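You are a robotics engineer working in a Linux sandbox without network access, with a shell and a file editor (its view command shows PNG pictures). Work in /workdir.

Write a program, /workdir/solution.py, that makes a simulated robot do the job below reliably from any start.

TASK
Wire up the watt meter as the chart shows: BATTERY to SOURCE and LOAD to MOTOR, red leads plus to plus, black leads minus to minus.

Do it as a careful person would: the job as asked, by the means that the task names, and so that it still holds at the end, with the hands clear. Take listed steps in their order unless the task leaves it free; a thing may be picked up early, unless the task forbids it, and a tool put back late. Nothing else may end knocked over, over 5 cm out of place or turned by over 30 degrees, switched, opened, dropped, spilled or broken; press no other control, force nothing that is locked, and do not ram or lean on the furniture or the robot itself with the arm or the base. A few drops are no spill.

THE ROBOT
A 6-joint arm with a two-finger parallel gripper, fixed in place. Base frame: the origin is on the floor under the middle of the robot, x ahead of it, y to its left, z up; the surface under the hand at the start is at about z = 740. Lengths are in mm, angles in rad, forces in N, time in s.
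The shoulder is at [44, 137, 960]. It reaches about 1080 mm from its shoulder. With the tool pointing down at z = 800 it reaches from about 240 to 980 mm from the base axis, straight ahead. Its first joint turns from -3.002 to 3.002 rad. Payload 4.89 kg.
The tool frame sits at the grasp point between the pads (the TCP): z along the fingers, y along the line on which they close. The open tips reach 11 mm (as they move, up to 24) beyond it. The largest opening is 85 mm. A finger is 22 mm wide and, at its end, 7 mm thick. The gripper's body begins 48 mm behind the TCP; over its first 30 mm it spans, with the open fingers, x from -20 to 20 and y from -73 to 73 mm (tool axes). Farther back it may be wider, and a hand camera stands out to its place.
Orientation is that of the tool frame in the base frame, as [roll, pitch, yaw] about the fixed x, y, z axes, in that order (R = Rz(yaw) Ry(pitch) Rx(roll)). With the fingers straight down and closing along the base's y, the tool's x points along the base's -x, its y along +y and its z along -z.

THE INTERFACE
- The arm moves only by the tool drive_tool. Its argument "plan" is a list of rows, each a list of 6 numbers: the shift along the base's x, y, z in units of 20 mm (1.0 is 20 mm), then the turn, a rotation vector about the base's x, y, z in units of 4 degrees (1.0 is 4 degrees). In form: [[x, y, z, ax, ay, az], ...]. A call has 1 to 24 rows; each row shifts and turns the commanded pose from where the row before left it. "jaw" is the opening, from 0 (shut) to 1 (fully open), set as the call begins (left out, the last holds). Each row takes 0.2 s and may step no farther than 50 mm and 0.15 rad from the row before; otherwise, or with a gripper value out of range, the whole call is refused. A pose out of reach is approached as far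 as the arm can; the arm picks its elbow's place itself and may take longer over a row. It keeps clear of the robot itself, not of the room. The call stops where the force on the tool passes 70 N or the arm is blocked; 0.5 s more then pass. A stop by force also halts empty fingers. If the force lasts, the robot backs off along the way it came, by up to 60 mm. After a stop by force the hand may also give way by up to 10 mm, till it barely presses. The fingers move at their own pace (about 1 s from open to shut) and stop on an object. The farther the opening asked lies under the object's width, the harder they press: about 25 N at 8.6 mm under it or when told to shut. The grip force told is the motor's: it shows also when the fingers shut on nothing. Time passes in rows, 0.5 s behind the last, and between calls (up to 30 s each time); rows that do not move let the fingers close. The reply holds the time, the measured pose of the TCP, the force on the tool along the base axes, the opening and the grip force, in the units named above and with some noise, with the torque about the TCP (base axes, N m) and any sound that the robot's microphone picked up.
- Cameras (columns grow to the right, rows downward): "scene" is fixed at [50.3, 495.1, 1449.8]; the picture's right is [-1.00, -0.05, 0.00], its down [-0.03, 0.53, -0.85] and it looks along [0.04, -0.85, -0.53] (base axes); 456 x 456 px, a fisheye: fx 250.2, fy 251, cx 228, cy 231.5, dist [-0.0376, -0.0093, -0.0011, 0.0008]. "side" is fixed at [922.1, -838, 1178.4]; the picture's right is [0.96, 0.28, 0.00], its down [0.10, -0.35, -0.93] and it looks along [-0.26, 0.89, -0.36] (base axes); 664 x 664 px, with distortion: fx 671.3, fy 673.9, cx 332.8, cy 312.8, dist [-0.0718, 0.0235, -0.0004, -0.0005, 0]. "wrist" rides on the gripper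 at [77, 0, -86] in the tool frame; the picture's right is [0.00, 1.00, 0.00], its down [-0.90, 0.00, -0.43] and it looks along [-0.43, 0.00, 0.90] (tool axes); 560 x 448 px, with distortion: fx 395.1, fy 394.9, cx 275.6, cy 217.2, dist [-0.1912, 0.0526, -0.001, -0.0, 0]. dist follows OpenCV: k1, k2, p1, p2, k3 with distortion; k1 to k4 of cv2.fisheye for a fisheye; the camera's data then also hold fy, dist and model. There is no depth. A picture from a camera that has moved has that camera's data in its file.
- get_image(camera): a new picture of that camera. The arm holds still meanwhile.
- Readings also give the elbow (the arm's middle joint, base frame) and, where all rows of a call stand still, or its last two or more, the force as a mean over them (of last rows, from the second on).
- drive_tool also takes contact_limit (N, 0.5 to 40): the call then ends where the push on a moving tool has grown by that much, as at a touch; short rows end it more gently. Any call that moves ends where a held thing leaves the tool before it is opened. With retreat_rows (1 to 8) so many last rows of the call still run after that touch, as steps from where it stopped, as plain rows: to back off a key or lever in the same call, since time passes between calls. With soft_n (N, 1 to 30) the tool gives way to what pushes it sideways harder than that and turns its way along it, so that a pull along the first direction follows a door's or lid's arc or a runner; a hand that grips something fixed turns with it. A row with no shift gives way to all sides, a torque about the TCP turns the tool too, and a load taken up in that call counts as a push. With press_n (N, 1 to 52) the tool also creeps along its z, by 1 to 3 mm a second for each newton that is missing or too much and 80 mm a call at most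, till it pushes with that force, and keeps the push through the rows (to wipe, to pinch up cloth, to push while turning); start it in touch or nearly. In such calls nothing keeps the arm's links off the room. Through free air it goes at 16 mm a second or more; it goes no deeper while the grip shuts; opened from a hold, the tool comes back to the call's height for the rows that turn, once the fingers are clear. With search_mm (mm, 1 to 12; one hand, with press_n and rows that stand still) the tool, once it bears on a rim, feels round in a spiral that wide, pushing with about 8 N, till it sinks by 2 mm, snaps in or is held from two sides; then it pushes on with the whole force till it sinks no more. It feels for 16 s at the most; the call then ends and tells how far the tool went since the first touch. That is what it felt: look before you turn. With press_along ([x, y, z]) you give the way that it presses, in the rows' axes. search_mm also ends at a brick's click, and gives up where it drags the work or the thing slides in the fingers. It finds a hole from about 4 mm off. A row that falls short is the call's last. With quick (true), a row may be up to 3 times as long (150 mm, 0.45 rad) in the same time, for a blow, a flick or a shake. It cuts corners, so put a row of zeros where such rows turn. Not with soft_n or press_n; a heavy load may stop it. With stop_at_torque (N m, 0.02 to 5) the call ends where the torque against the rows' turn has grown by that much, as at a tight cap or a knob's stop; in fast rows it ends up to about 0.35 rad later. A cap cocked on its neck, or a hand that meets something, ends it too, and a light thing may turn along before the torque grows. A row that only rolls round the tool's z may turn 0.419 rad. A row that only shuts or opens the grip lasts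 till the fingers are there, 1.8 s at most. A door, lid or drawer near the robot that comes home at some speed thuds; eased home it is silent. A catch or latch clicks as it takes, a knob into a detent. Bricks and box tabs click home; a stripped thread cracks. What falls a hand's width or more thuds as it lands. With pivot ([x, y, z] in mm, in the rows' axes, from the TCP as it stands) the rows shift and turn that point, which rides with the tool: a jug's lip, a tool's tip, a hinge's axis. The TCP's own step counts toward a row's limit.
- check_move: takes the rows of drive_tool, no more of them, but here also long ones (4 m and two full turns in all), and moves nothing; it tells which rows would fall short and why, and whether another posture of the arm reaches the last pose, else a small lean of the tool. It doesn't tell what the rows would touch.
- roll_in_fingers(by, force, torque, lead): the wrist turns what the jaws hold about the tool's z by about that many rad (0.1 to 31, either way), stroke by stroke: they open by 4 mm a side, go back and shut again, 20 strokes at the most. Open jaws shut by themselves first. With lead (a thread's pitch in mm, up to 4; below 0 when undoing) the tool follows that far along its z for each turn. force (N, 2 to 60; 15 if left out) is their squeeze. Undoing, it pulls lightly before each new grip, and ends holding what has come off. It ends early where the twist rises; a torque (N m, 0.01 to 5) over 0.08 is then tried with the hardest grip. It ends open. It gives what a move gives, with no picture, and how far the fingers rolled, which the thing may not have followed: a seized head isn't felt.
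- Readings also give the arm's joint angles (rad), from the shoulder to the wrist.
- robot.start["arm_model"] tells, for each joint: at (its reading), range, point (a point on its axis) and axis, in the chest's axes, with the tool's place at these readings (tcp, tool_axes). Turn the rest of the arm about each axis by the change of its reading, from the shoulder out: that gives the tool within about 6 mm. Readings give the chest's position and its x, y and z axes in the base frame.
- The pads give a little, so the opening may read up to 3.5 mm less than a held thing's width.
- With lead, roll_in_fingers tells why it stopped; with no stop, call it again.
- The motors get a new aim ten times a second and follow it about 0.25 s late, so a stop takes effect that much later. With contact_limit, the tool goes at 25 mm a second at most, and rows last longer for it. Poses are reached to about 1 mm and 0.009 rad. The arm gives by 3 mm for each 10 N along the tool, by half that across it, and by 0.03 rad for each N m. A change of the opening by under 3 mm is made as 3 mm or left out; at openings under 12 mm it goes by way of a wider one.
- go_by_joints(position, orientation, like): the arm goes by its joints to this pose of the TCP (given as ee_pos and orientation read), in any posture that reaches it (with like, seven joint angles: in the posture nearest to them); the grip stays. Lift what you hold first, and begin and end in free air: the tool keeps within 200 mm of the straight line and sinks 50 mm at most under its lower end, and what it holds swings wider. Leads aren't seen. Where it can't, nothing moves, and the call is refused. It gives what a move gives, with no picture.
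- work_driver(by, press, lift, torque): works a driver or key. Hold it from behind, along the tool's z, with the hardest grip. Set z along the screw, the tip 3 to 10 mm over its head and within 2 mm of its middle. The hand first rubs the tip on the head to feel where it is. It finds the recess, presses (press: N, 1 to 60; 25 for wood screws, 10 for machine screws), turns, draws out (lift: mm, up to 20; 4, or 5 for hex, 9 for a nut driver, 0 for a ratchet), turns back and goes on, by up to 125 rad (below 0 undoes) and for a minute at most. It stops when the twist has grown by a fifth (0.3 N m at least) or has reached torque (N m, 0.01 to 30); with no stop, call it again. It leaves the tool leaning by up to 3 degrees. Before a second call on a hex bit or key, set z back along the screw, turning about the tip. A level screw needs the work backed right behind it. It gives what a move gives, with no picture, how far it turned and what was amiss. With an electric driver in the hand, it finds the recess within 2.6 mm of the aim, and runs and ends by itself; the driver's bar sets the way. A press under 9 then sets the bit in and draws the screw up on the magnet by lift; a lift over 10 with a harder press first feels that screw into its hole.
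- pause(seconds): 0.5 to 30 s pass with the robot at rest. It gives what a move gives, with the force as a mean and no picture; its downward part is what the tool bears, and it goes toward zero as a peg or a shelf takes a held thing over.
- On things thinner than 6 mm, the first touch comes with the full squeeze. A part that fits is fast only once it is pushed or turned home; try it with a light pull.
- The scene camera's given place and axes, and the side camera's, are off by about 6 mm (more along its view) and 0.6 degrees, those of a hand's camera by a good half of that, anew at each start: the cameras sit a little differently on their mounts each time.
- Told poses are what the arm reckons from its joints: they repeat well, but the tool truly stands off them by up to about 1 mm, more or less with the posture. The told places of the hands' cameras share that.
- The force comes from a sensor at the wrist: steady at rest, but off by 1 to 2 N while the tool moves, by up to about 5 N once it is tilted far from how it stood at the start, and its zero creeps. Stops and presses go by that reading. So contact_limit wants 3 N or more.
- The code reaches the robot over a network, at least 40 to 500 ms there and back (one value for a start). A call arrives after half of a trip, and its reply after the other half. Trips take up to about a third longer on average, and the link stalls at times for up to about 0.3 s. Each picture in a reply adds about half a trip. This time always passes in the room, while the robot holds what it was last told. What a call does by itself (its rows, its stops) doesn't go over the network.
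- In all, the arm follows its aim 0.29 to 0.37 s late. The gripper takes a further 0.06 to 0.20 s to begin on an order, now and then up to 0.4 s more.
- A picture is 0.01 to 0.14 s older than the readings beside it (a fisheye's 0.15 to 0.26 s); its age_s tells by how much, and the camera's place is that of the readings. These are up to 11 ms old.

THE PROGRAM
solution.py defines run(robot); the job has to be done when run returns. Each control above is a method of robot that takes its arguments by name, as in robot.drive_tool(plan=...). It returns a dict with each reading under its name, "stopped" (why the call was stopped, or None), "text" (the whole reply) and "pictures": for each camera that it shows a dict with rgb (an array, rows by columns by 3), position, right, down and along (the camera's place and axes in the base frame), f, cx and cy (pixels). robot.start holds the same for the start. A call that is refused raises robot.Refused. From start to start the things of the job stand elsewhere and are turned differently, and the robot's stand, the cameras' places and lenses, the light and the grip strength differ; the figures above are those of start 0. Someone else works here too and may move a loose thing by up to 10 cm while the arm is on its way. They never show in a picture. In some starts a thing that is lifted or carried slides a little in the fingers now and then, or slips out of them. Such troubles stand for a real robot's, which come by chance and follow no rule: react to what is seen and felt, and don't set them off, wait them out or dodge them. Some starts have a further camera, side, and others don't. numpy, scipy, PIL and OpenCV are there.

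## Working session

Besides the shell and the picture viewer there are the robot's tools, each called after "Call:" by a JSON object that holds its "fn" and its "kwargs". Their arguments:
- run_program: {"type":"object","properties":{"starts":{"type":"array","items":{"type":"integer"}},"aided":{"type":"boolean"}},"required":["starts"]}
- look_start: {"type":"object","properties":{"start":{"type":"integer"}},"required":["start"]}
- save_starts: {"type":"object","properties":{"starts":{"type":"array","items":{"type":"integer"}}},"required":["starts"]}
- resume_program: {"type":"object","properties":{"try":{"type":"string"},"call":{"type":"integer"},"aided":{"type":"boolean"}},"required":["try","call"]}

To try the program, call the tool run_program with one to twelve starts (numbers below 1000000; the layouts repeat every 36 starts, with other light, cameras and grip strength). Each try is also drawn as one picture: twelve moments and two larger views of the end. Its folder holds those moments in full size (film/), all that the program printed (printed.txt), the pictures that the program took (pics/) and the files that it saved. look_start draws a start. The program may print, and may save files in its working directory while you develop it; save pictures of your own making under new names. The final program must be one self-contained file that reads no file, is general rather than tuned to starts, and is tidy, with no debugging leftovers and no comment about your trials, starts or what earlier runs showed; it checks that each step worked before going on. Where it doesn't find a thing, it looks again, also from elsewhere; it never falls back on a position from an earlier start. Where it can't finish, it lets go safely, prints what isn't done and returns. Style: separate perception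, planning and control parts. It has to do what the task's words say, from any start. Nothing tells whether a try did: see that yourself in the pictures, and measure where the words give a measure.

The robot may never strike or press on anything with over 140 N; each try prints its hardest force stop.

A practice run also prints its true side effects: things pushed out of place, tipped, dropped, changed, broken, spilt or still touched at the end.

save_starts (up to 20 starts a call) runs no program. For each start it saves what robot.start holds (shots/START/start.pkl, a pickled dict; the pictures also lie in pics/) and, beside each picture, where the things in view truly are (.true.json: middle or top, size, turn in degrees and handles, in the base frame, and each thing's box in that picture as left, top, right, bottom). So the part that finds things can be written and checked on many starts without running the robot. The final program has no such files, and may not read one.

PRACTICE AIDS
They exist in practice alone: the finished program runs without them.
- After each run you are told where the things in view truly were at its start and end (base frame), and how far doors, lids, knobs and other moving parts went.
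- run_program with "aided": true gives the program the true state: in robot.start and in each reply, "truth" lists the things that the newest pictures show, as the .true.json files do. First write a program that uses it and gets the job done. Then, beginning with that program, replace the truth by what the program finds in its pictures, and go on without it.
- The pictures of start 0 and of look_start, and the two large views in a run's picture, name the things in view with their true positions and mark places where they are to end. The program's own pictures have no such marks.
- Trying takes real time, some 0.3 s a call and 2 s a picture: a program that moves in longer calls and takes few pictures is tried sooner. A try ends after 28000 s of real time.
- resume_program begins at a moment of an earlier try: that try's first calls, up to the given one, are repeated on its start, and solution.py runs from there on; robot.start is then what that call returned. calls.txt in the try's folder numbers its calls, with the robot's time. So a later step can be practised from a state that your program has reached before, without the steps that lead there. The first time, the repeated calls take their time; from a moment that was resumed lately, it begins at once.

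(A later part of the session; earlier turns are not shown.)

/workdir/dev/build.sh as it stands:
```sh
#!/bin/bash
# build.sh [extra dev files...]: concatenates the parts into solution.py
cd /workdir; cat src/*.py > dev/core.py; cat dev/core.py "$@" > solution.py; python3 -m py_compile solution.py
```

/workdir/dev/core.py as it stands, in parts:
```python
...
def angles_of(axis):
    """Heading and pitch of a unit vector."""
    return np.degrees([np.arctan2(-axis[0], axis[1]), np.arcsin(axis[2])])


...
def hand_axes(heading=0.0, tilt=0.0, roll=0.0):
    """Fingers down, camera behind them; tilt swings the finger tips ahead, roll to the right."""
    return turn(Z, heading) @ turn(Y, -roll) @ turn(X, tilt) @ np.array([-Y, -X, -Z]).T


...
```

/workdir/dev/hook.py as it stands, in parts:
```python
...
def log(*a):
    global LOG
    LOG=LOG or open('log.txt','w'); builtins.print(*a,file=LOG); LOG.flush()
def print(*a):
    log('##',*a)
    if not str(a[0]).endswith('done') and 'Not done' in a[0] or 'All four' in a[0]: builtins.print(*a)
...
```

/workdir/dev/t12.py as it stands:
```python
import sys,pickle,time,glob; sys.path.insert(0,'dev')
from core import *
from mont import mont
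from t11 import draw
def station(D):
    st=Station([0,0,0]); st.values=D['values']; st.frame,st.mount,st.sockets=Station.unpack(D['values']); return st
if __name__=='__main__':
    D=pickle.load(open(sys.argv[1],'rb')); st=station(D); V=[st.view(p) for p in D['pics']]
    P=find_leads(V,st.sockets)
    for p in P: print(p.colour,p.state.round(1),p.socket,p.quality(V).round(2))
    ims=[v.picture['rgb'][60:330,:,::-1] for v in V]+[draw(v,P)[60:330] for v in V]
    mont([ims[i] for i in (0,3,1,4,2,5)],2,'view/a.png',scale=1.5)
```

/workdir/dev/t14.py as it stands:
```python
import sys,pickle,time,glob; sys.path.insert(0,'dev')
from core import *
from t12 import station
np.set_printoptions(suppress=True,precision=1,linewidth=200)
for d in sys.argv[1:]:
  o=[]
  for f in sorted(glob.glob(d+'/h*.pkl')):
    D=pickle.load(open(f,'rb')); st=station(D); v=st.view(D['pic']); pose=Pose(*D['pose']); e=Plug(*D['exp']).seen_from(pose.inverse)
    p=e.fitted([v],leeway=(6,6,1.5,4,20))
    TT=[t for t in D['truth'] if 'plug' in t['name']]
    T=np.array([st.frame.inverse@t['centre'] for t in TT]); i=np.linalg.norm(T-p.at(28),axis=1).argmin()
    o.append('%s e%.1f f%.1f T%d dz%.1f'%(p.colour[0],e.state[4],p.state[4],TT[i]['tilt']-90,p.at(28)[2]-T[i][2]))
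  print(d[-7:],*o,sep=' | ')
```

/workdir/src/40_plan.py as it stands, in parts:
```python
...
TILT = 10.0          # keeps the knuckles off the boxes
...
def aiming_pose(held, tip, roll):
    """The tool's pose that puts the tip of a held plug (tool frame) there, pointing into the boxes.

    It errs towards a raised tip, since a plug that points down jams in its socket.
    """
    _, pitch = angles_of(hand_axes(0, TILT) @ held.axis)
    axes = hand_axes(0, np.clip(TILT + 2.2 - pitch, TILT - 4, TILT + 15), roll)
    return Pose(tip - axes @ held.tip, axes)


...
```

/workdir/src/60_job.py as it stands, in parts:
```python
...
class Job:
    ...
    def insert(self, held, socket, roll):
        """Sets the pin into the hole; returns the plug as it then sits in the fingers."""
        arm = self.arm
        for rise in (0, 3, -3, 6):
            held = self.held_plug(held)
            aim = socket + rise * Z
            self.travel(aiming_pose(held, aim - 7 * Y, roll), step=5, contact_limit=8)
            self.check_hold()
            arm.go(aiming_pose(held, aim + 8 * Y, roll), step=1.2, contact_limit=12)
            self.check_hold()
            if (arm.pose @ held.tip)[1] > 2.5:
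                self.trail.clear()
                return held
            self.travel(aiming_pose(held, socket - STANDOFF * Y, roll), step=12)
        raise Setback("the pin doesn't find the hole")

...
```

Call:
{"fn": "run_program", "kwargs": {"starts": [0,28,20,1,2,3], "aided": true}}

```text
start 0: the program ran to its end; ended at 633 s after 310 calls; force stops 0; side effects: none; picture: runs/014_start0/film.png
truly, at the start (base frame, mm): red test lead middle [606.0, 17.0, 743.0]; red banana plug middle [635.0, 99.0, 746.0], turned -40.0 degrees; red banana plug middle [681.0, 56.0, 746.0], turned -43.0 degrees; black test lead middle [652.0, -122.0, 749.0]; black banana plug middle [713.0, -74.0, 747.0], turned 144.0 degrees; black banana plug middle [721.0, -98.0, 747.0], turned 92.0 degrees; red test lead middle [733.0, -172.0, 743.0]; red banana plug middle [801.0, -119.0, 746.0], turned -74.0 degrees; red banana plug middle [818.0, -179.0, 746.0], turned -74.0 degrees; black test lead middle [872.0, -286.0, 743.0]; black banana plug middle [890.0, -202.0, 746.0], turned -33.0 degrees; black banana plug middle [942.0, -235.0, 746.0], turned -33.0 degrees; copper stator middle [541.0, 223.0, 751.0], turned -45.0 degrees; large motor bell middle [453.0, 141.0, 756.0], turned -45.0 degrees; brass nut middle [368.0, 184.0, 747.0], turned -45.0 degrees; leaflet middle [586.0, 459.0, 873.0], turned -45.0 degrees
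truly, at the end (base frame, mm): red test lead middle [688.0, 4.0, 767.0]; red banana plug middle [692.0, 103.0, 778.0], turned -45.0 degrees; red banana plug middle [785.0, 10.0, 778.0], turned -45.0 degrees; black test lead middle [716.0, -23.0, 780.0]; black banana plug middle [718.0, 76.0, 778.0], turned 135.0 degrees; black banana plug middle [811.0, -17.0, 778.0], turned -42.0 degrees; red test lead middle [839.0, -149.0, 768.0]; red banana plug middle [846.0, -51.0, 778.0], turned -45.0 degrees; red banana plug middle [939.0, -145.0, 778.0], turned -45.0 degrees; black test lead middle [866.0, -176.0, 766.0]; black banana plug middle [872.0, -78.0, 778.0], turned -45.0 degrees; black banana plug middle [966.0, -171.0, 778.0], turned -45.0 degrees; large motor bell middle [453.0, 141.0, 756.0], turned -45.0 degrees; copper stator middle [541.0, 223.0, 751.0], turned -45.0 degrees; wiring chart middle [957.0, 95.0, 873.0], turned -45.0 degrees; brass nut middle [368.0, 184.0, 747.0], turned -45.0 degrees
All four leads are plugged in as the chart shows.

start 28: the program ran to its end; ended at 458 s after 274 calls; force stops 0; side effects: none; picture: runs/014_start28/film.png
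truly, at the start (base frame, mm): red test lead middle [719.0, -158.0, 743.0]; red banana plug middle [754.0, -80.0, 746.0], turned -46.0 degrees; red banana plug middle [797.0, -124.0, 746.0], turned -46.0 degrees; black test lead middle [716.0, -251.0, 744.0]; black banana plug middle [736.0, -167.0, 746.0], turned -35.0 degrees; black banana plug middle [787.0, -202.0, 746.0], turned -35.0 degrees; red test lead middle [764.0, -267.0, 743.0]; red banana plug middle [837.0, -221.0, 746.0], turned -80.0 degrees; red banana plug middle [848.0, -282.0, 746.0], turned -80.0 degrees; black test lead middle [847.0, -365.0, 743.0]; black banana plug middle [908.0, -304.0, 746.0], turned -66.0 degrees; black banana plug middle [933.0, -361.0, 746.0], turned -66.0 degrees; burnt stator middle [339.0, 156.0, 751.0], turned -45.0 degrees; brass nut middle [403.0, 78.0, 747.0], turned -45.0 degrees; large motor bell middle [488.0, 35.0, 756.0], turned -45.0 degrees; leaflet middle [621.0, 353.0, 873.0], turned -45.0 degrees
truly, at the end (base frame, mm): red test lead middle [724.0, -102.0, 764.0]; red banana plug middle [726.0, -3.0, 778.0], turned -45.0 degrees; red banana plug middle [820.0, -97.0, 778.0], turned -45.0 degrees; black test lead middle [747.0, -128.0, 767.0]; black banana plug middle [754.0, -30.0, 778.0], turned -45.0 degrees; black banana plug middle [847.0, -123.0, 778.0], turned -45.0 degrees; red test lead middle [875.0, -255.0, 769.0]; red banana plug middle [881.0, -157.0, 778.0], turned -45.0 degrees; red banana plug middle [974.0, -250.0, 778.0], turned -45.0 degrees; black test lead middle [901.0, -282.0, 766.0]; black banana plug middle [907.0, -184.0, 778.0], turned -45.0 degrees; black banana plug middle [1001.0, -278.0, 778.0], turned -45.0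 degrees; large motor bell middle [488.0, 35.0, 756.0], turned -45.0 degrees; copper stator middle [576.0, 117.0, 751.0], turned -45.0 degrees; wiring chart middle [993.0, -12.0, 873.0], turned -45.0 degrees; brass nut middle [403.0, 78.0, 747.0], turned -45.0 degrees
All four leads are plugged in as the chart shows.

start 20: the program ran to its end; ended at 586 s after 291 calls; force stops 0; side effects: none; picture: runs/014_start20/film.png
truly, at the start (base frame, mm): red test lead middle [633.0, -50.0, 743.0]; red banana plug middle [687.0, 17.0, 746.0], turned -60.0 degrees; red banana plug middle [718.0, -36.0, 746.0], turned -60.0 degrees; black test lead middle [790.0, -178.0, 743.0]; black banana plug middle [828.0, -100.0, 746.0], turned -47.0 degrees; black banana plug middle [870.0, -146.0, 746.0], turned -47.0 degrees; red test lead middle [801.0, -214.0, 744.0]; red banana plug middle [836.0, -135.0, 746.0], turned -44.0 degrees; red banana plug middle [879.0, -179.0, 746.0], turned -45.0 degrees; black test lead middle [932.0, -325.0, 743.0]; black banana plug middle [923.0, -239.0, 746.0], turned -15.0 degrees; black banana plug middle [983.0, -255.0, 746.0], turned -14.0 degrees; leaflet middle [621.0, 423.0, 873.0], turned -45.0 degrees; copper stator middle [576.0, 187.0, 751.0], turned -45.0 degrees; large motor bell middle [488.0, 106.0, 756.0], turned -45.0 degrees; burnt stator middle [339.0, 226.0, 751.0], turned -45.0 degrees
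truly, at the end (base frame, mm): red test lead middle [722.0, -32.0, 766.0]; red banana plug middle [726.0, 67.0, 778.0], turned -45.0 degrees; red banana plug middle [819.0, -26.0, 778.0], turned -45.0 degrees; black test lead middle [750.0, -60.0, 767.0]; black banana plug middle [754.0, 40.0, 778.0], turned -44.0 degrees; black banana plug middle [847.0, -52.0, 778.0], turned -45.0 degrees; red test lead middle [876.0, -184.0, 767.0]; red banana plug middle [881.0, -86.0, 778.0], turned -45.0 degrees; red banana plug middle [974.0, -180.0, 778.0], turned -45.0 degrees; black test lead middle [902.0, -210.0, 765.0]; black banana plug middle [908.0, -113.0, 778.0], turned -45.0 degrees; black banana plug middle [1001.0, -207.0, 778.0], turned -45.0 degrees; large motor bell middle [488.0, 106.0, 756.0], turned -45.0 degrees; copper stator middle [576.0, 187.0, 751.0], turned -45.0 degrees; wiring chart middle [993.0, 59.0, 873.0], turned -45.0 degrees; brass nut middle [403.0, 148.0, 747.0], turned -45.0 degrees
All four leads are plugged in as the chart shows.

start 1: the program ran to its end; ended at 472 s after 267 calls; force stops 0; side effects: none; picture: runs/014_start1/film.png
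truly, at the start (base frame, mm): red test lead middle [564.0, -12.0, 743.0]; red banana plug middle [634.0, 38.0, 746.0], turned -76.0 degrees; red banana plug middle [649.0, -22.0, 746.0], turned -76.0 degrees; black test lead middle [652.0, -107.0, 743.0]; black banana plug middle [704.0, -38.0, 746.0], turned -58.0 degrees; black banana plug middle [737.0, -91.0, 746.0], turned -58.0 degrees; red test lead middle [711.0, -225.0, 743.0]; red banana plug middle [760.0, -154.0, 746.0], turned -56.0 degrees; red banana plug middle [794.0, -206.0, 746.0], turned -56.0 degrees; black test lead middle [836.0, -321.0, 743.0]; black banana plug middle [868.0, -242.0, 746.0], turned -43.0 degrees; black banana plug middle [914.0, -284.0, 746.0], turned -43.0 degrees; leaflet middle [551.0, 423.0, 873.0], turned -45.0 degrees; copper stator middle [506.0, 187.0, 751.0], turned -45.0 degrees; large motor bell middle [417.0, 106.0, 756.0], turned -45.0 degrees; brass nut middle [332.0, 148.0, 747.0], turned -45.0 degrees
truly, at the end (base frame, mm): red test lead middle [650.0, -30.0, 768.0]; red banana plug middle [656.0, 67.0, 778.0], turned -45.0 degrees; red banana plug middle [749.0, -25.0, 778.0], turned -45.0 degrees; black test lead middle [675.0, -57.0, 769.0]; black banana plug middle [683.0, 41.0, 778.0], turned -45.0 degrees; black banana plug middle [775.0, -53.0, 778.0], turned -46.0 degrees; red test lead middle [806.0, -186.0, 767.0]; red banana plug middle [810.0, -86.0, 778.0], turned -45.0 degrees; red banana plug middle [904.0, -180.0, 778.0], turned -45.0 degrees; black test lead middle [830.0, -211.0, 768.0]; black banana plug middle [837.0, -113.0, 778.0], turned -45.0 degrees; black banana plug middle [930.0, -206.0, 778.0], turned -45.0 degrees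; wiring chart middle [922.0, 59.0, 873.0], turned -45.0 degrees; wing rib middle [881.0, -404.0, 758.0], turned -45.0 degrees; wing rib middle [909.0, -424.0, 758.0], turned -45.0 degrees; rib holder middle [909.0, -449.0, 746.0], turned -45.0 degrees
All four leads are plugged in as the chart shows.

start 2: the program ran to its end; ended at 483 s after 275 calls; force stops 0; side effects: none; picture: runs/014_start2/film.png
truly, at the start (base frame, mm): red test lead middle [626.0, -24.0, 743.0]; red banana plug middle [640.0, 61.0, 746.0], turned -30.0 degrees; red banana plug middle [693.0, 29.0, 746.0], turned -30.0 degrees; black test lead middle [739.0, -157.0, 743.0]; black banana plug middle [763.0, -74.0, 746.0], turned -37.0 degrees; black banana plug middle [813.0, -111.0, 746.0], turned -37.0 degrees; red test lead middle [776.0, -243.0, 743.0]; red banana plug middle [816.0, -166.0, 746.0], turned -49.0 degrees; red banana plug middle [856.0, -213.0, 746.0], turned -49.0 degrees; black test lead middle [897.0, -318.0, 743.0]; black banana plug middle [922.0, -236.0, 746.0], turned -38.0 degrees; black banana plug middle [971.0, -274.0, 746.0], turned -38.0 degrees; copper stator middle [576.0, 187.0, 751.0], turned -45.0 degrees; large motor bell middle [488.0, 106.0, 756.0], turned -45.0 degrees; brass nut middle [403.0, 148.0, 747.0], turned -45.0 degrees; leaflet middle [621.0, 423.0, 873.0], turned -45.0 degrees
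truly, at the end (base frame, mm): red test lead middle [722.0, -33.0, 769.0]; red banana plug middle [726.0, 67.0, 778.0], turned -45.0 degrees; red banana plug middle [819.0, -26.0, 778.0], turned -45.0 degrees; black test lead middle [747.0, -57.0, 767.0]; black banana plug middle [753.0, 40.0, 778.0], turned -45.0 degrees; black banana plug middle [847.0, -52.0, 778.0], turned -45.0 degrees; red test lead middle [875.0, -184.0, 769.0]; red banana plug middle [881.0, -86.0, 778.0], turned -45.0 degrees; red banana plug middle [974.0, -180.0, 778.0], turned -45.0 degrees; black test lead middle [902.0, -211.0, 766.0]; black banana plug middle [908.0, -113.0, 778.0], turned -45.0 degrees; black banana plug middle [1001.0, -207.0, 778.0], turned -45.0 degrees; large motor bell middle [488.0, 106.0, 756.0], turned -45.0 degrees; copper stator middle [576.0, 187.0, 751.0], turned -45.0 degrees; wiring chart middle [993.0, 59.0, 873.0], turned -45.0 degrees; brass nut middle [403.0, 148.0, 747.0], turned -45.0 degrees
All four leads are plugged in as the chart shows.

start 3: the program ran to its end; ended at 439 s after 258 calls; force stops 0; side effects: none; picture: runs/014_start3/film.png
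truly, at the start (base frame, mm): red test lead middle [557.0, -14.0, 743.0]; red banana plug middle [594.0, 64.0, 746.0], turned -46.0 degrees; red banana plug middle [636.0, 19.0, 746.0], turned -46.0 degrees; black test lead middle [650.0, -145.0, 743.0]; black banana plug middle [694.0, -71.0, 746.0], turned -52.0 degrees; black banana plug middle [732.0, -119.0, 746.0], turned -52.0 degrees; red test lead middle [769.0, -165.0, 743.0]; red banana plug middle [795.0, -83.0, 746.0], turned -39.0 degrees; red banana plug middle [843.0, -122.0, 746.0], turned -39.0 degrees; black test lead middle [811.0, -326.0, 743.0]; black banana plug middle [802.0, -240.0, 746.0], turned -15.0 degrees; black banana plug middle [862.0, -256.0, 746.0], turned -15.0 degrees
truly, at the end (base frame, mm): red test lead middle [688.0, 4.0, 767.0]; red banana plug middle [692.0, 103.0, 778.0], turned -45.0 degrees; red banana plug middle [785.0, 10.0, 778.0], turned -45.0 degrees; black test lead middle [711.0, -22.0, 768.0]; black banana plug middle [718.0, 76.0, 778.0], turned -45.0 degrees; black banana plug middle [812.0, -17.0, 778.0], turned -45.0 degrees; red test lead middle [842.0, -150.0, 767.0]; red banana plug middle [846.0, -51.0, 778.0], turned -45.0 degrees; red banana plug middle [939.0, -145.0, 778.0], turned -45.0 degrees; black test lead middle [866.0, -176.0, 769.0]; black banana plug middle [873.0, -78.0, 778.0], turned -45.0 degrees; black banana plug middle [966.0, -171.0, 778.0], turned -45.0 degrees; large motor bell middle [453.0, 141.0, 756.0], turned -45.0 degrees; copper stator middle [541.0, 223.0, 751.0], turned -45.0 degrees; wiring chart middle [957.0, 95.0, 873.0], turned -45.0 degrees; brass nut middle [368.0, 184.0, 747.0], turned -45.0 degrees
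All four leads are plugged in as the chart shows.
```

```bash
cd /workdir && python3 dev/ev.py 014; grep -E "^(STEP|##)" runs/014_start0/log.txt | cut -c1-200; grep -E "^(STEP|##)" runs/014_start20/log.txt | cut -c1-200
```

```text
014_start0 PAIRS OK depth 17.1..18.2 | steps 11 minroom 3.3 covered 1 | grip 25 presnap [14, 15, 13, 19, 17, 13, 14, 6] maxF 20.4 wig 8 drags 3 looks 8 | short 0
014_start1 PAIRS OK depth 15.0..17.1 | steps 8 minroom 2.8 covered 0 | grip 45 presnap [14, 16, 15, 14, 15, 6, 14, 22] maxF 22.6 wig 7 drags 0 looks 9 | short 0
014_start2 PAIRS OK depth 15.2..16.5 | steps 9 minroom 8.0 covered 1 | grip 29 presnap [14, 14, 12, 12, 15, 12, 16, 14] maxF 18.5 wig 2 drags 1 looks 8 | short 0
014_start3 PAIRS OK depth 15.1..16.2 | steps 8 minroom 16.5 covered 0 | grip 28 presnap [14, 16, 13, 16, 14, 10, 15, 13] maxF 15.9 wig 0 drags 0 looks 8 | short 0
014_start20 PAIRS OK depth 16.3..17.7 | steps 10 minroom 5.6 covered 2 | grip 44 presnap [12, 13, 13, 15, 15, 15, 17, 15] maxF 16.8 wig 0 drags 2 looks 9 | short 0
014_start28 PAIRS OK depth 15.3..16.3 | steps 9 minroom 1.9 covered 1 | grip 26 presnap [13, 13, 13, 14, 14, 16, 14, 15] maxF 16.3 wig 0 drags 1 looks 8 | short 0
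STEP r[-168.2  -55.5    6.     2.8   -1.9] -> SOURCE + (33, 24, 0, 0.0) cost 1.5 room 34.5 covered False call 21
## SOURCE +: done
STEP r[-183.8  -90.     7.5   52.6   -2.5] -> BATTERY + (33, 24, 0, 0.0) cost -8.0 room 61.0 covered False call 51
## BATTERY +: done
STEP b[162.9 -90.3   5.5  11.4  -3.1] -> LOAD - (33, 24, 0, 0.0) cost 4.5 room 34.1 covered False call 81
## LOAD -: done
STEP b[188.5 -92.4   5.5 -55.1  -1.2] -> MOTOR - (33, 24, 0, 0.0) cost -8.0 room 52.5 covered False call 111
## MOTOR -: done
STEP r[ 38.3 -94.2   5.2 -29.2  -1.2] -> LOAD + (33, 24, 0, 0.0) cost 15.1 room 17.6 covered False call 143
## LOAD +: done
STEP r[ 115.1 -109.8    5.5  -56.2   -0.6] -> DRAG [-45.7 -30.6  -0. ] (75, 20, 0.0, 0.0) cost 6.5 room 12.0 covered True call 173
## dragging a red plug clear: done
STEP r[  81.1 -145.6    6.2  -78.4   -1.2] -> MOTOR + (33, 24, 0, 0.0) cost -8.0 room 13.6 covered False call 188
## MOTOR +: done
STEP b[ -52.3 -125.6    7.2    7.8   -6.2] -> DRAG [-27.7 -21.4  -0. ] (110, 20, 0.0, 0.0) cost 19.7 room 18.3 covered False call 217
## dragging a black plug clear: done
STEP b[ -65.6 -146.3    7.    -0.2   -5. ] -> DRAG [-35.    0.2  -0. ] (90, 20, 0.0, 0.0) cost 18.7 room 3.3 covered False call 232
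## dragging a black plug clear: done
STEP b[ -95.4 -146.5    6.2   -4.6   -2.5] -> BATTERY - (33, 24, 0, 0.0) cost 3.8 room 3.6 covered False call 247
## BATTERY -: done
STEP b[ -79.8 -145.2    6.   -98.1    0. ] -> SOURCE - (33, 24, 0, 0.0) cost -8.0 room 10.2 covered False call 276
## SOURCE -: done
## All four leads are plugged in as the chart shows.
STEP r[-128.5  -95.8    6.   -14.5   -1.9] -> SOURCE + (33, 24, 0, 0.0) cost 2.8 room 34.4 covered False call 21
## SOURCE +: done
STEP r[-174.   -82.4    6.    44.6   -1.9] -> BATTERY + (33, 24, 0, 0.0) cost -8.0 room 53.4 covered False call 50
## BATTERY +: done
STEP b[ -4.  -64.1   6.   -2.1  -1.9] -> BATTERY - (33, 24, 0, 0.0) cost 1.7 room 5.6 covered False call 79
## BATTERY -: done
STEP b[ 25.  -87.2   6.5 -63.8  -2.5] -> SOURCE - (33, 24, 0, 0.0) cost -8.0 room 9.9 covered False call 112
## SOURCE -: done
STEP b[164.2 -94.3   6.   29.2  -2.5] -> LOAD - (33, 24, 0, 0.0) cost 5.1 room 34.3 covered False call 141
## LOAD -: done
STEP b[182.9 -82.7   6.8 -48.9  -3.1] -> MOTOR - (33, 24, 0, 0.0) cost -8.0 room 54.4 covered False call 171
## MOTOR -: done
STEP r[ 81.2 -82.2   5.2 -41.5  -0.6] -> DRAG [-52.2 -17.5  -0. ] (75, 20, 0.0, 0.0) cost 17.6 room 22.4 covered True call 202
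## dragging a red plug clear: done
STEP r[  31.9 -102.     5.2  -46.5   -0.6] -> MOTOR + (33, 24, 0, 0.0) cost 3.7 room 26.4 covered False call 217
## MOTOR +: done
STEP r[-58.3 -82.4   6.5  83.4 -10. ] -> DRAG [ 44.1 -32.8  -0. ] (75, 20, 0.0, 0.0) cost 6.5 room 5.8 covered True call 247
## dragging a red plug clear: done
STEP r[ -12.2 -110.7    4.5   76.     0.6] -> LOAD + (33, 24, 0, 0.0) cost -8.0 room 21.4 covered False call 262
## LOAD +: done
## All four leads are plugged in as the chart shows.
```

View /workdir/runs/014_start0/film.png

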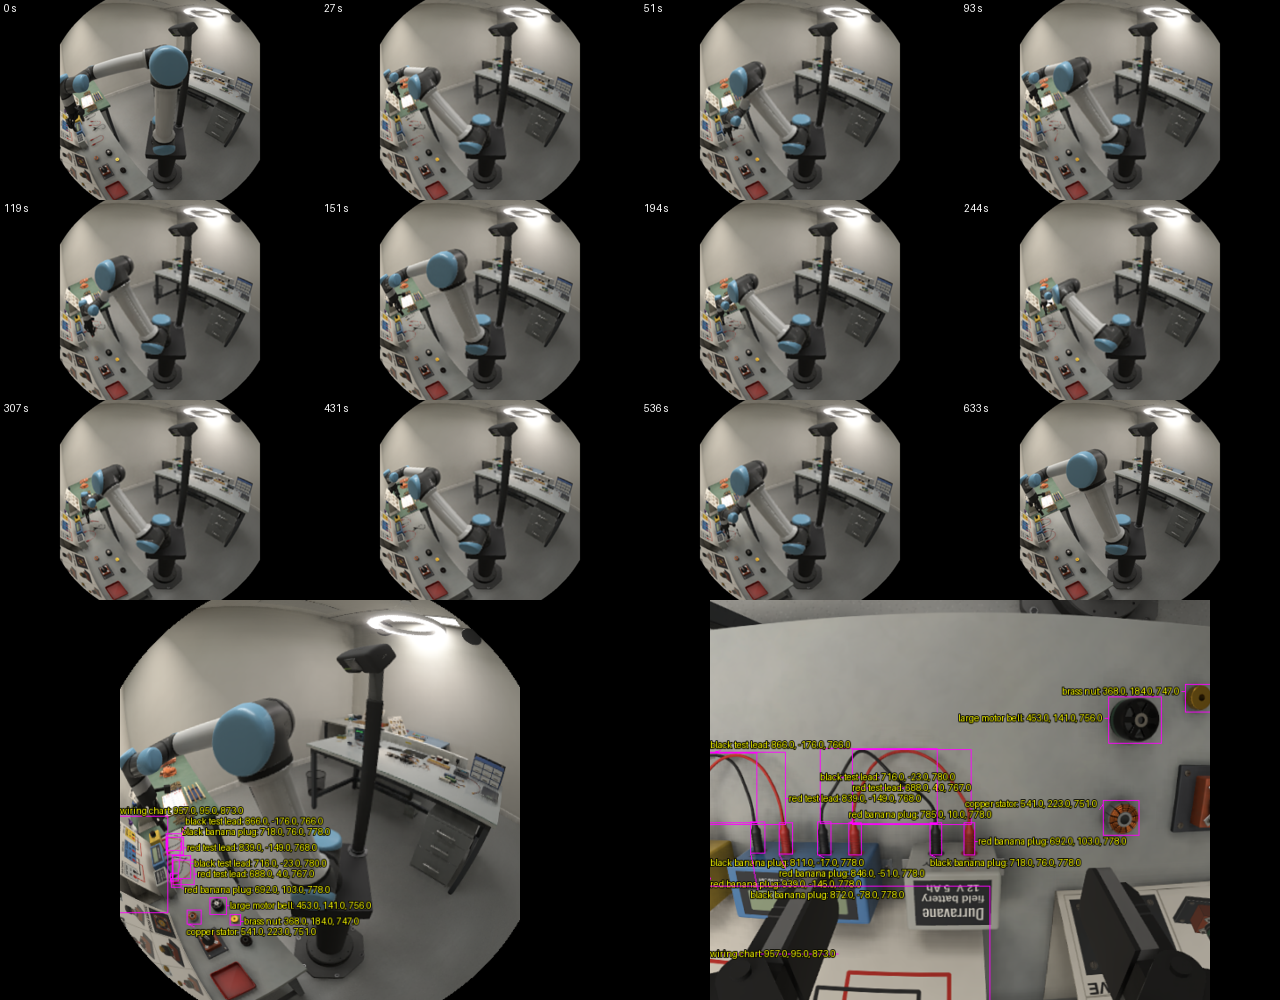

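```bash
cd /workdir && python3 - <<'E'
import re
for d in ('014_start1','014_start20','014_start0'):
    L=open(f'runs/{d}/log.txt').read().split('STEP')
    for blk in L:
        if blk.count('   held')>1 or blk.count('WIGGLE')>2:
            ls=blk.split('\n'); i=next(k for k,l in enumerate(ls) if 'held' in l)
            print(d,ls[0][:90]); print('\n'.join(re.sub(r"stopped in row.*?(snap)?$",r"STOP \1",l)[:130] for l in ls[i:] if 'WIGGLE' not in l and not l.startswith('SURVEY')))
E
python3 dev/t14.py runs/014_* | cut -c1-260
```

```text
014_start1  r[  96.3 -110.8    5.5  -11.4   -1.2] -> MOTOR + (33, 24, 0, 0.0) cost 3.1 room 33.9 cove
   held 1 tip [ -0.7  35.2 -20. ] expected [ -0.   36.3 -19.9] angles [-0.6  0.4]
   c34 t 58.0 [157.  -43.6  57.8] F [ 0.8  0.1 -0.1] w 11.7 44.6 {'contact_limit': 8}  
   c35 t 61.2 [157.3 -34.6  58.5] F [ 0.1 -0.7  2.9] w 11.7 45.0 {'contact_limit': 12} STOP 
   c36 t 63.2 [156.5 -94.1  56. ] F [ 1.   0.6 -0.6] w 11.7 44.9   
   held 2 tip [ -1.2  35.5 -20.6] expected [ -0.7  35.2 -20. ] angles [-0.6 -0.2]
   c38 t 66.7 [157.2 -44.1  59.5] F [ 0.1 -1.1 -0.9] w 11.7 44.9 {'contact_limit': 8}  
   c39 t 70.5 [156.9 -28.4  58.8] F [ 0.4 -2.3 -1.2] w 11.7 44.7 {'contact_limit': 12}  
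   c40 t 71.8 [156.9 -27.4  58.9] F [ 0.7 -5.3 -2.1] w 11.7 45.3   
   c41 t 73.0 [157.  -26.5  58.7] F [-1.2 -7.9 -1.9] w 11.7 44.9   
   c42 t 74.2 [157.  -25.7  59.1] F [ -2.4 -11.1  -1.8] w 11.7 45.2   
   c43 t 75.4 [157. -25.  59.] F [ -1.  -13.9  -2. ] w 11.7 44.5   
   c44 t 76.7 [156.9 -20.7  58.8] F [-0.4 -8.3 -3.2] w 11.7 44.8   snap
   c45 t 77.7 [156.8 -20.7  58.7] F [ 1.  -2.  -3.9] w 11.7 45.3   
## MOTOR +: done
   c46 t 78.9 [156.8 -20.9  60.1] F [0.2 0.2 0.2] w 22.5 0.1 {'jaw': 0.25882352941176473}  
   plan cpu 2.1 605

014_start1  b[-41.  -78.5   4.5 -44.6   1.2] -> SOURCE - (33, 24, 0, 0.0) cost -8.0 room 48.0 covered
   held 7 tip [ -1.   35.7 -18.6] expected [ -0.   36.1 -19.7] angles [ 0.  -0.7]
   c185 t 333.7 [-22.9 -44.2  54.9] F [ 0.8  0.2 -0.2] w 11.7 44.7 {'contact_limit': 8}  
   c186 t 337.0 [-23.1 -33.6  55.9] F [-0.3 -0.8  0.2] w 11.7 45.0 {'contact_limit': 12} STOP 
   c187 t 338.2 [-23.  -33.5  55.9] F [-2.7 -5.9  2.8] w 11.7 44.7   
   c188 t 339.4 [-23.  -32.6  56.1] F [-1.8 -8.9  3.2] w 11.7 44.7   
   c189 t 340.6 [-23.1 -29.4  56.2] F [-1.4 -6.2  2.8] w 11.7 44.5   
   c190 t 341.9 [-23.1 -29.   56.3] F [ -1.2 -10.8   3.1] w 11.7 44.6   
   c191 t 343.1 [-23.  -28.6  56.5] F [ -1.2 -15.8   2.9] w 11.7 44.8   
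   c192 t 344.3 [-22.9 -27.9  56.4] F [ -2.4 -18.7   3.2] w 11.7 44.7   
   c193 t 345.7 [-22.8 -28.4  55.6] F [ -2.6 -19.2   5.5] w 11.7 44.6   
   c194 t 347.7 [-23.1 -25.1  58.1] F [ -2.7 -12.3   3.7] w 11.7 44.6   
   c195 t 349.1 [-22.9 -23.8  56.7] F [ 0.1 -8.1  3.4] w 11.7 44.8   
   c196 t 350.4 [-22.3 -23.9  56.7] F [-1.4 -5.8  2.6] w 11.7 44.6   
   c197 t 352.0 [-24.  -23.4  56.8] F [-2.1 -8.3  2.2] w 11.7 44.5   snap
   c198 t 353.0 [-24.  -23.5  56.6] F [ 0.3 -1.4  1.9] w 11.7 45.2   
## SOURCE -: done
   c199 t 354.6 [-23.3 -23.9  55.6] F [0.4 0.  0.4] w 22.5 0.1 {'jaw': 0.25882352941176473}  
   plan cpu 0.7 188

014_start20  b[ -4.  -64.1   6.   -2.1  -1.9] -> BATTERY - (33, 24, 0, 0.0) cost 1.7 room 5.6 covered 
   held 3 tip [  0.5  34.2 -20.3] expected [ -0.   36.2 -21. ] angles [-0.   1.2]
   c92 t 185.1 [-156.7  -41.2   57.2] F [0.3 0.1 0.2] w 11.6 43.7 {'contact_limit': 8}  
   c93 t 187.9 [-157.1  -37.1   57.3] F [ 0.  -0.3  0.4] w 11.6 43.8 {'contact_limit': 12} STOP 
   c94 t 190.1 [-156.6  -92.    57.6] F [0.2 1.2 0.5] w 11.6 43.9   
   held 4 tip [  0.8  35.7 -21.9] expected [  0.5  34.2 -20.3] angles [-0.   0.6]
   c96 t 193.9 [-156.6  -43.5   62. ] F [0.1 0.1 0.3] w 11.6 44.0 {'contact_limit': 8}  
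   c97 t 197.8 [-156.8  -29.1   60.2] F [ 2.5 -2.5 -4.7] w 11.6 43.7 {'contact_limit': 12}  
   c98 t 199.2 [-156.8  -28.    60.4] F [ 2.5 -4.4 -4.5] w 11.6 43.9   
   c99 t 200.5 [-156.8  -27.1   60.4] F [ 3.4 -7.1 -4.4] w 11.6 44.0   
   c100 t 202.0 [-156.6  -26.    60.5] F [  1.5 -10.7  -3.9] w 11.6 43.9   
   c101 t 203.4 [-156.6  -25.3   60.5] F [  2.  -13.4  -1.3] w 11.6 43.8   
   c102 t 204.9 [-156.8  -21.9   60.5] F [ 1.7 -8.2 -3.3] w 11.6 44.0   snap
   c103 t 206.0 [-156.8  -22.    60.4] F [ 4.4 -1.3 -4.5] w 11.6 43.8   
## BATTERY -: done
   c104 t 207.8 [-156.9  -21.9   60.4] F [ 0.3 -0.3  0.3] w 22.3 0.1 {'jaw': 0.25882352941176473}  
   plan cpu 1.4 411

014_start0  b[ -79.8 -145.2    6.   -98.1    0. ] -> SOURCE - (33, 24, 0, 0.0) cost -8.0 room 10.2 co
   held 8 tip [ -1.5  37.  -20.1] expected [ -0.   35.7 -19.8] angles [-0.  -1.3]
   c289 t 595.8 [-23.2 -45.6  55. ] F [-0.4 -0.2  0.4] w 12.0 24.8 {'contact_limit': 8}  
   c290 t 599.6 [-22.3 -31.5  55.5] F [-1.6 -5.  -1.2] w 12.0 24.6 {'contact_limit': 12}  
   c291 t 601.0 [-22.4 -29.5  55.5] F [-2.1 -5.6 -0.5] w 12.0 24.2   
   c292 t 602.5 [-22.4 -29.1  55.6] F [ -3.3 -11.    0.3] w 12.0 24.4   
   c293 t 604.0 [-22.4 -28.9  55.7] F [ -3.8 -15.9   0.5] w 12.0 25.0   
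   c294 t 605.5 [-22.6 -28.5  56. ] F [ -2.2 -20.4   0.3] w 12.0 25.3   
   c295 t 607.1 [-22.4 -29.   55.1] F [ -4.3 -18.8   1.7] w 12.0 24.6   
   c296 t 609.4 [-22.  -25.   58.3] F [ -2.2 -12.4   1. ] w 12.0 24.7   
   c297 t 611.0 [-22.2 -24.1  56.5] F [-1.4 -7.6 -0.7] w 12.0 24.9   
   c298 t 612.4 [-21.7 -23.9  56.5] F [-1.6 -6.1 -0.2] w 12.0 25.0   
   c299 t 614.3 [-23.4 -23.8  56.3] F [-0.  -6.6 -1.8] w 12.0 24.8   
   c300 t 615.7 [-22.6 -23.4  56.3] F [-0.6 -6.5 -1.4] w 12.0 25.2   
   c301 t 617.2 [-22.4 -22.6  56.4] F [-1.9 -8.  -0.6] w 12.0 25.0   snap
   c302 t 618.5 [-22.4 -22.6  56.3] F [-0.4 -0.4 -2.1] w 12.0 24.4   
## SOURCE -: done
   c303 t 619.9 [-22.3 -22.6  57.2] F [-0.4  0.3  0.2] w 21.6 0.1 {'jaw': 0.25882352941176473}  
## All four leads are plugged in as the chart shows.

_start0 | r e2.5 f3.1 T2 dz-0.6 | r e2.4 f4.3 T2 dz-0.4 | b e2.2 f4.1 T2 dz-0.8 | b e2.2 f1.6 T2 dz1.8 | r e2.0 f0.8 T1 dz0.2 | r e2.2 f2.8 T2 dz0.5 | b e2.4 f3.0 T1 dz0.2 | b e2.2 f1.0 T3 dz0.7
_start1 | r e2.3 f2.9 T1 dz0.4 | r e2.1 f1.5 T0 dz0.7 | r e2.2 f2.2 T2 dz1.3 | b e2.3 f4.8 T2 dz0.5 | b e2.1 f2.7 T1 dz-0.5 | b e2.5 f5.6 T3 dz-0.6 | b e2.0 f1.4 T2 dz1.3 | r e2.1 f5.2 T3 dz-0.4 | r e2.0 f0.8 T2 dz-0.8
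_start2 | b e2.2 f4.1 T2 dz-0.9 | b e2.5 f1.9 T2 dz0.0 | r e1.8 f3.7 T2 dz-0.7 | r e2.3 f4.2 T2 dz-0.5 | b e2.2 f4.1 T3 dz-0.6 | b e2.3 f2.3 T2 dz-0.5 | r e1.9 f2.5 T2 dz0.2 | r e2.1 f4.0 T2 dz-0.1
start20 | r e1.9 f3.2 T2 dz-0.9 | r e2.2 f4.7 T2 dz-1.3 | b e2.1 f3.3 T1 dz0.8 | b e2.3 f1.7 T0 dz-0.4 | b e2.1 f2.7 T2 dz-0.4 | b e2.5 f4.3 T2 dz-1.2 | b e1.9 f2.6 T2 dz-0.6 | r e2.0 f5.8 T2 dz-0.3 | r e2.1 f2.7 T2 dz-0.0
start28 | r e2.6 f4.5 T3 dz-0.3 | r e2.2 f4.1 T2 dz-0.2 | b e2.3 f3.5 T2 dz-0.2 | b e1.9 f1.9 T1 dz-0.3 | b e2.1 f4.0 T2 dz-0.6 | b e2.2 f2.8 T2 dz-0.2 | r e2.2 f1.5 T1 dz0.2 | r e2.1 f4.6 T2 dz-0.2
_start3 | r e2.5 f5.0 T2 dz0.1 | r e2.1 f2.7 T3 dz-0.3 | r e2.6 f2.0 T2 dz0.6 | r e2.2 f5.3 T2 dz-1.0 | b e2.1 f5.2 T2 dz-1.1 | b e1.9 f2.5 T2 dz-1.1 | b e2.4 f4.3 T2 dz-0.8 | b e2.3 f4.2 T2 dz-0.9
```

```bash
cd /workdir && cat > dev/lat.py <<'E'
import re,sys,glob,numpy as np
np.set_printoptions(suppress=True,precision=1,linewidth=200)
def pf(l):
    m=re.search(r'\[([^\]]*)\] F \[([^\]]*)\]',l); return np.array(m.group(1).split(),float),np.array(m.group(2).split(),float)
A=[]
for d in sorted(sum((glob.glob('runs/%s_*'%r) for r in sys.argv[1:]),[])):
    L=open(d+'/log.txt').read().split('\n'); row=[]
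    for i,l in enumerate(L):
        if l.startswith('   held') and i+3<len(L) and 'F [' in L[i+1] and 'F [' in L[i+2] and 'F [' in L[i+3]:
            p0,f0=pf(L[i+1]); p1,f1=pf(L[i+2]); p2,f2=pf(L[i+3])
            if p2[1]<-60: row.append((9,9)); continue
            if L[i-1].find("'contact_limit': 8")<0: continue
            row.append(((f2-f0)[0]/6.6,(f2-f0)[2]/3.3))
    row=np.array(row); A+=[r for r in row if r[0]!=9]; print(d[5:],'x',row[:,0],'z',row[:,1])
A=np.array(A); print(A.mean(0),A.std(0))
E
python3 dev/lat.py 014
```

```text
014_start0 x [-0.2 -0.1 -0.4 -0.4 -0.2 -0.1 -0.4 -0.3] z [-0.3  0.1  0.   0.   0.   0.   0.6 -0.3]
014_start1 x [ 9.   0.1 -0.2 -0.1 -0.3 -0.5 -0.4  0.1] z [ 9.   0.8  0.5  0.7  1.2  0.9  0.8 -0.9]
014_start2 x [-0.2 -0.2 -0.4  0.  -0.4 -0.1 -0.2  0.4] z [ 0.8  0.2  0.3  0.   0.1 -0.5  0.9  0.2]
014_start20 x [ 0.1  0.2  9.  -0.4  0.1  0.6 -0.3 -0.5] z [-0.1  0.1  9.   0.1 -0.1  0.1  0.8  1.1]
014_start28 x [ 0.1  0.3 -0.3  0.2 -0.4  0.   0.1 -0.1] z [0.2 0.6 0.5 0.3 0.2 0.3 0.1 1.5]
014_start3 x [-0.3 -0.2 -0.3  0.5  0.2  0.  -0.1 -0.2] z [ 0.8 -0.2  1.  -0.   0.1  0.5 -0.1 -0.1]
[-0.1  0.3] [0.3 0.5]
```

```bash
cd /workdir && python3 - <<'E'
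def sub(f,a,b):
    s=open(f).read(); assert s.count(a)==1,(f,a,s.count(a)); open(f,'w').write(s.replace(a,b))
sub('src/40_plan.py','''    It errs towards a raised tip, since a plug that points down jams in its socket.
    """
    _, pitch = angles_of(hand_axes(0, TILT) @ held.axis)
    axes = hand_axes(0, np.clip(TILT + 2.2 - pitch, TILT - 4, TILT + 15), roll)
''','''    One picture tells the plug's pitch only roughly, so a small one is left as it is.  The pose errs
    towards a raised tip, since a plug that points down jams in its socket.
    """
    _, pitch = angles_of(hand_axes(0, TILT) @ held.axis)
    sure_pitch = pitch - np.clip(pitch, -0.7, 3.3)
    axes = hand_axes(0, TILT + np.clip(0.7 - sure_pitch, -5, 15), roll)
''')
sub('src/60_job.py','(0, 3, -3, 6)','(0.8, 3.5, -2, 6)')
sub('src/60_job.py','[1] > 2.5:','[1] > 4:')
E
dev/build.sh dev/hook.py
```

```text
(no output)
```

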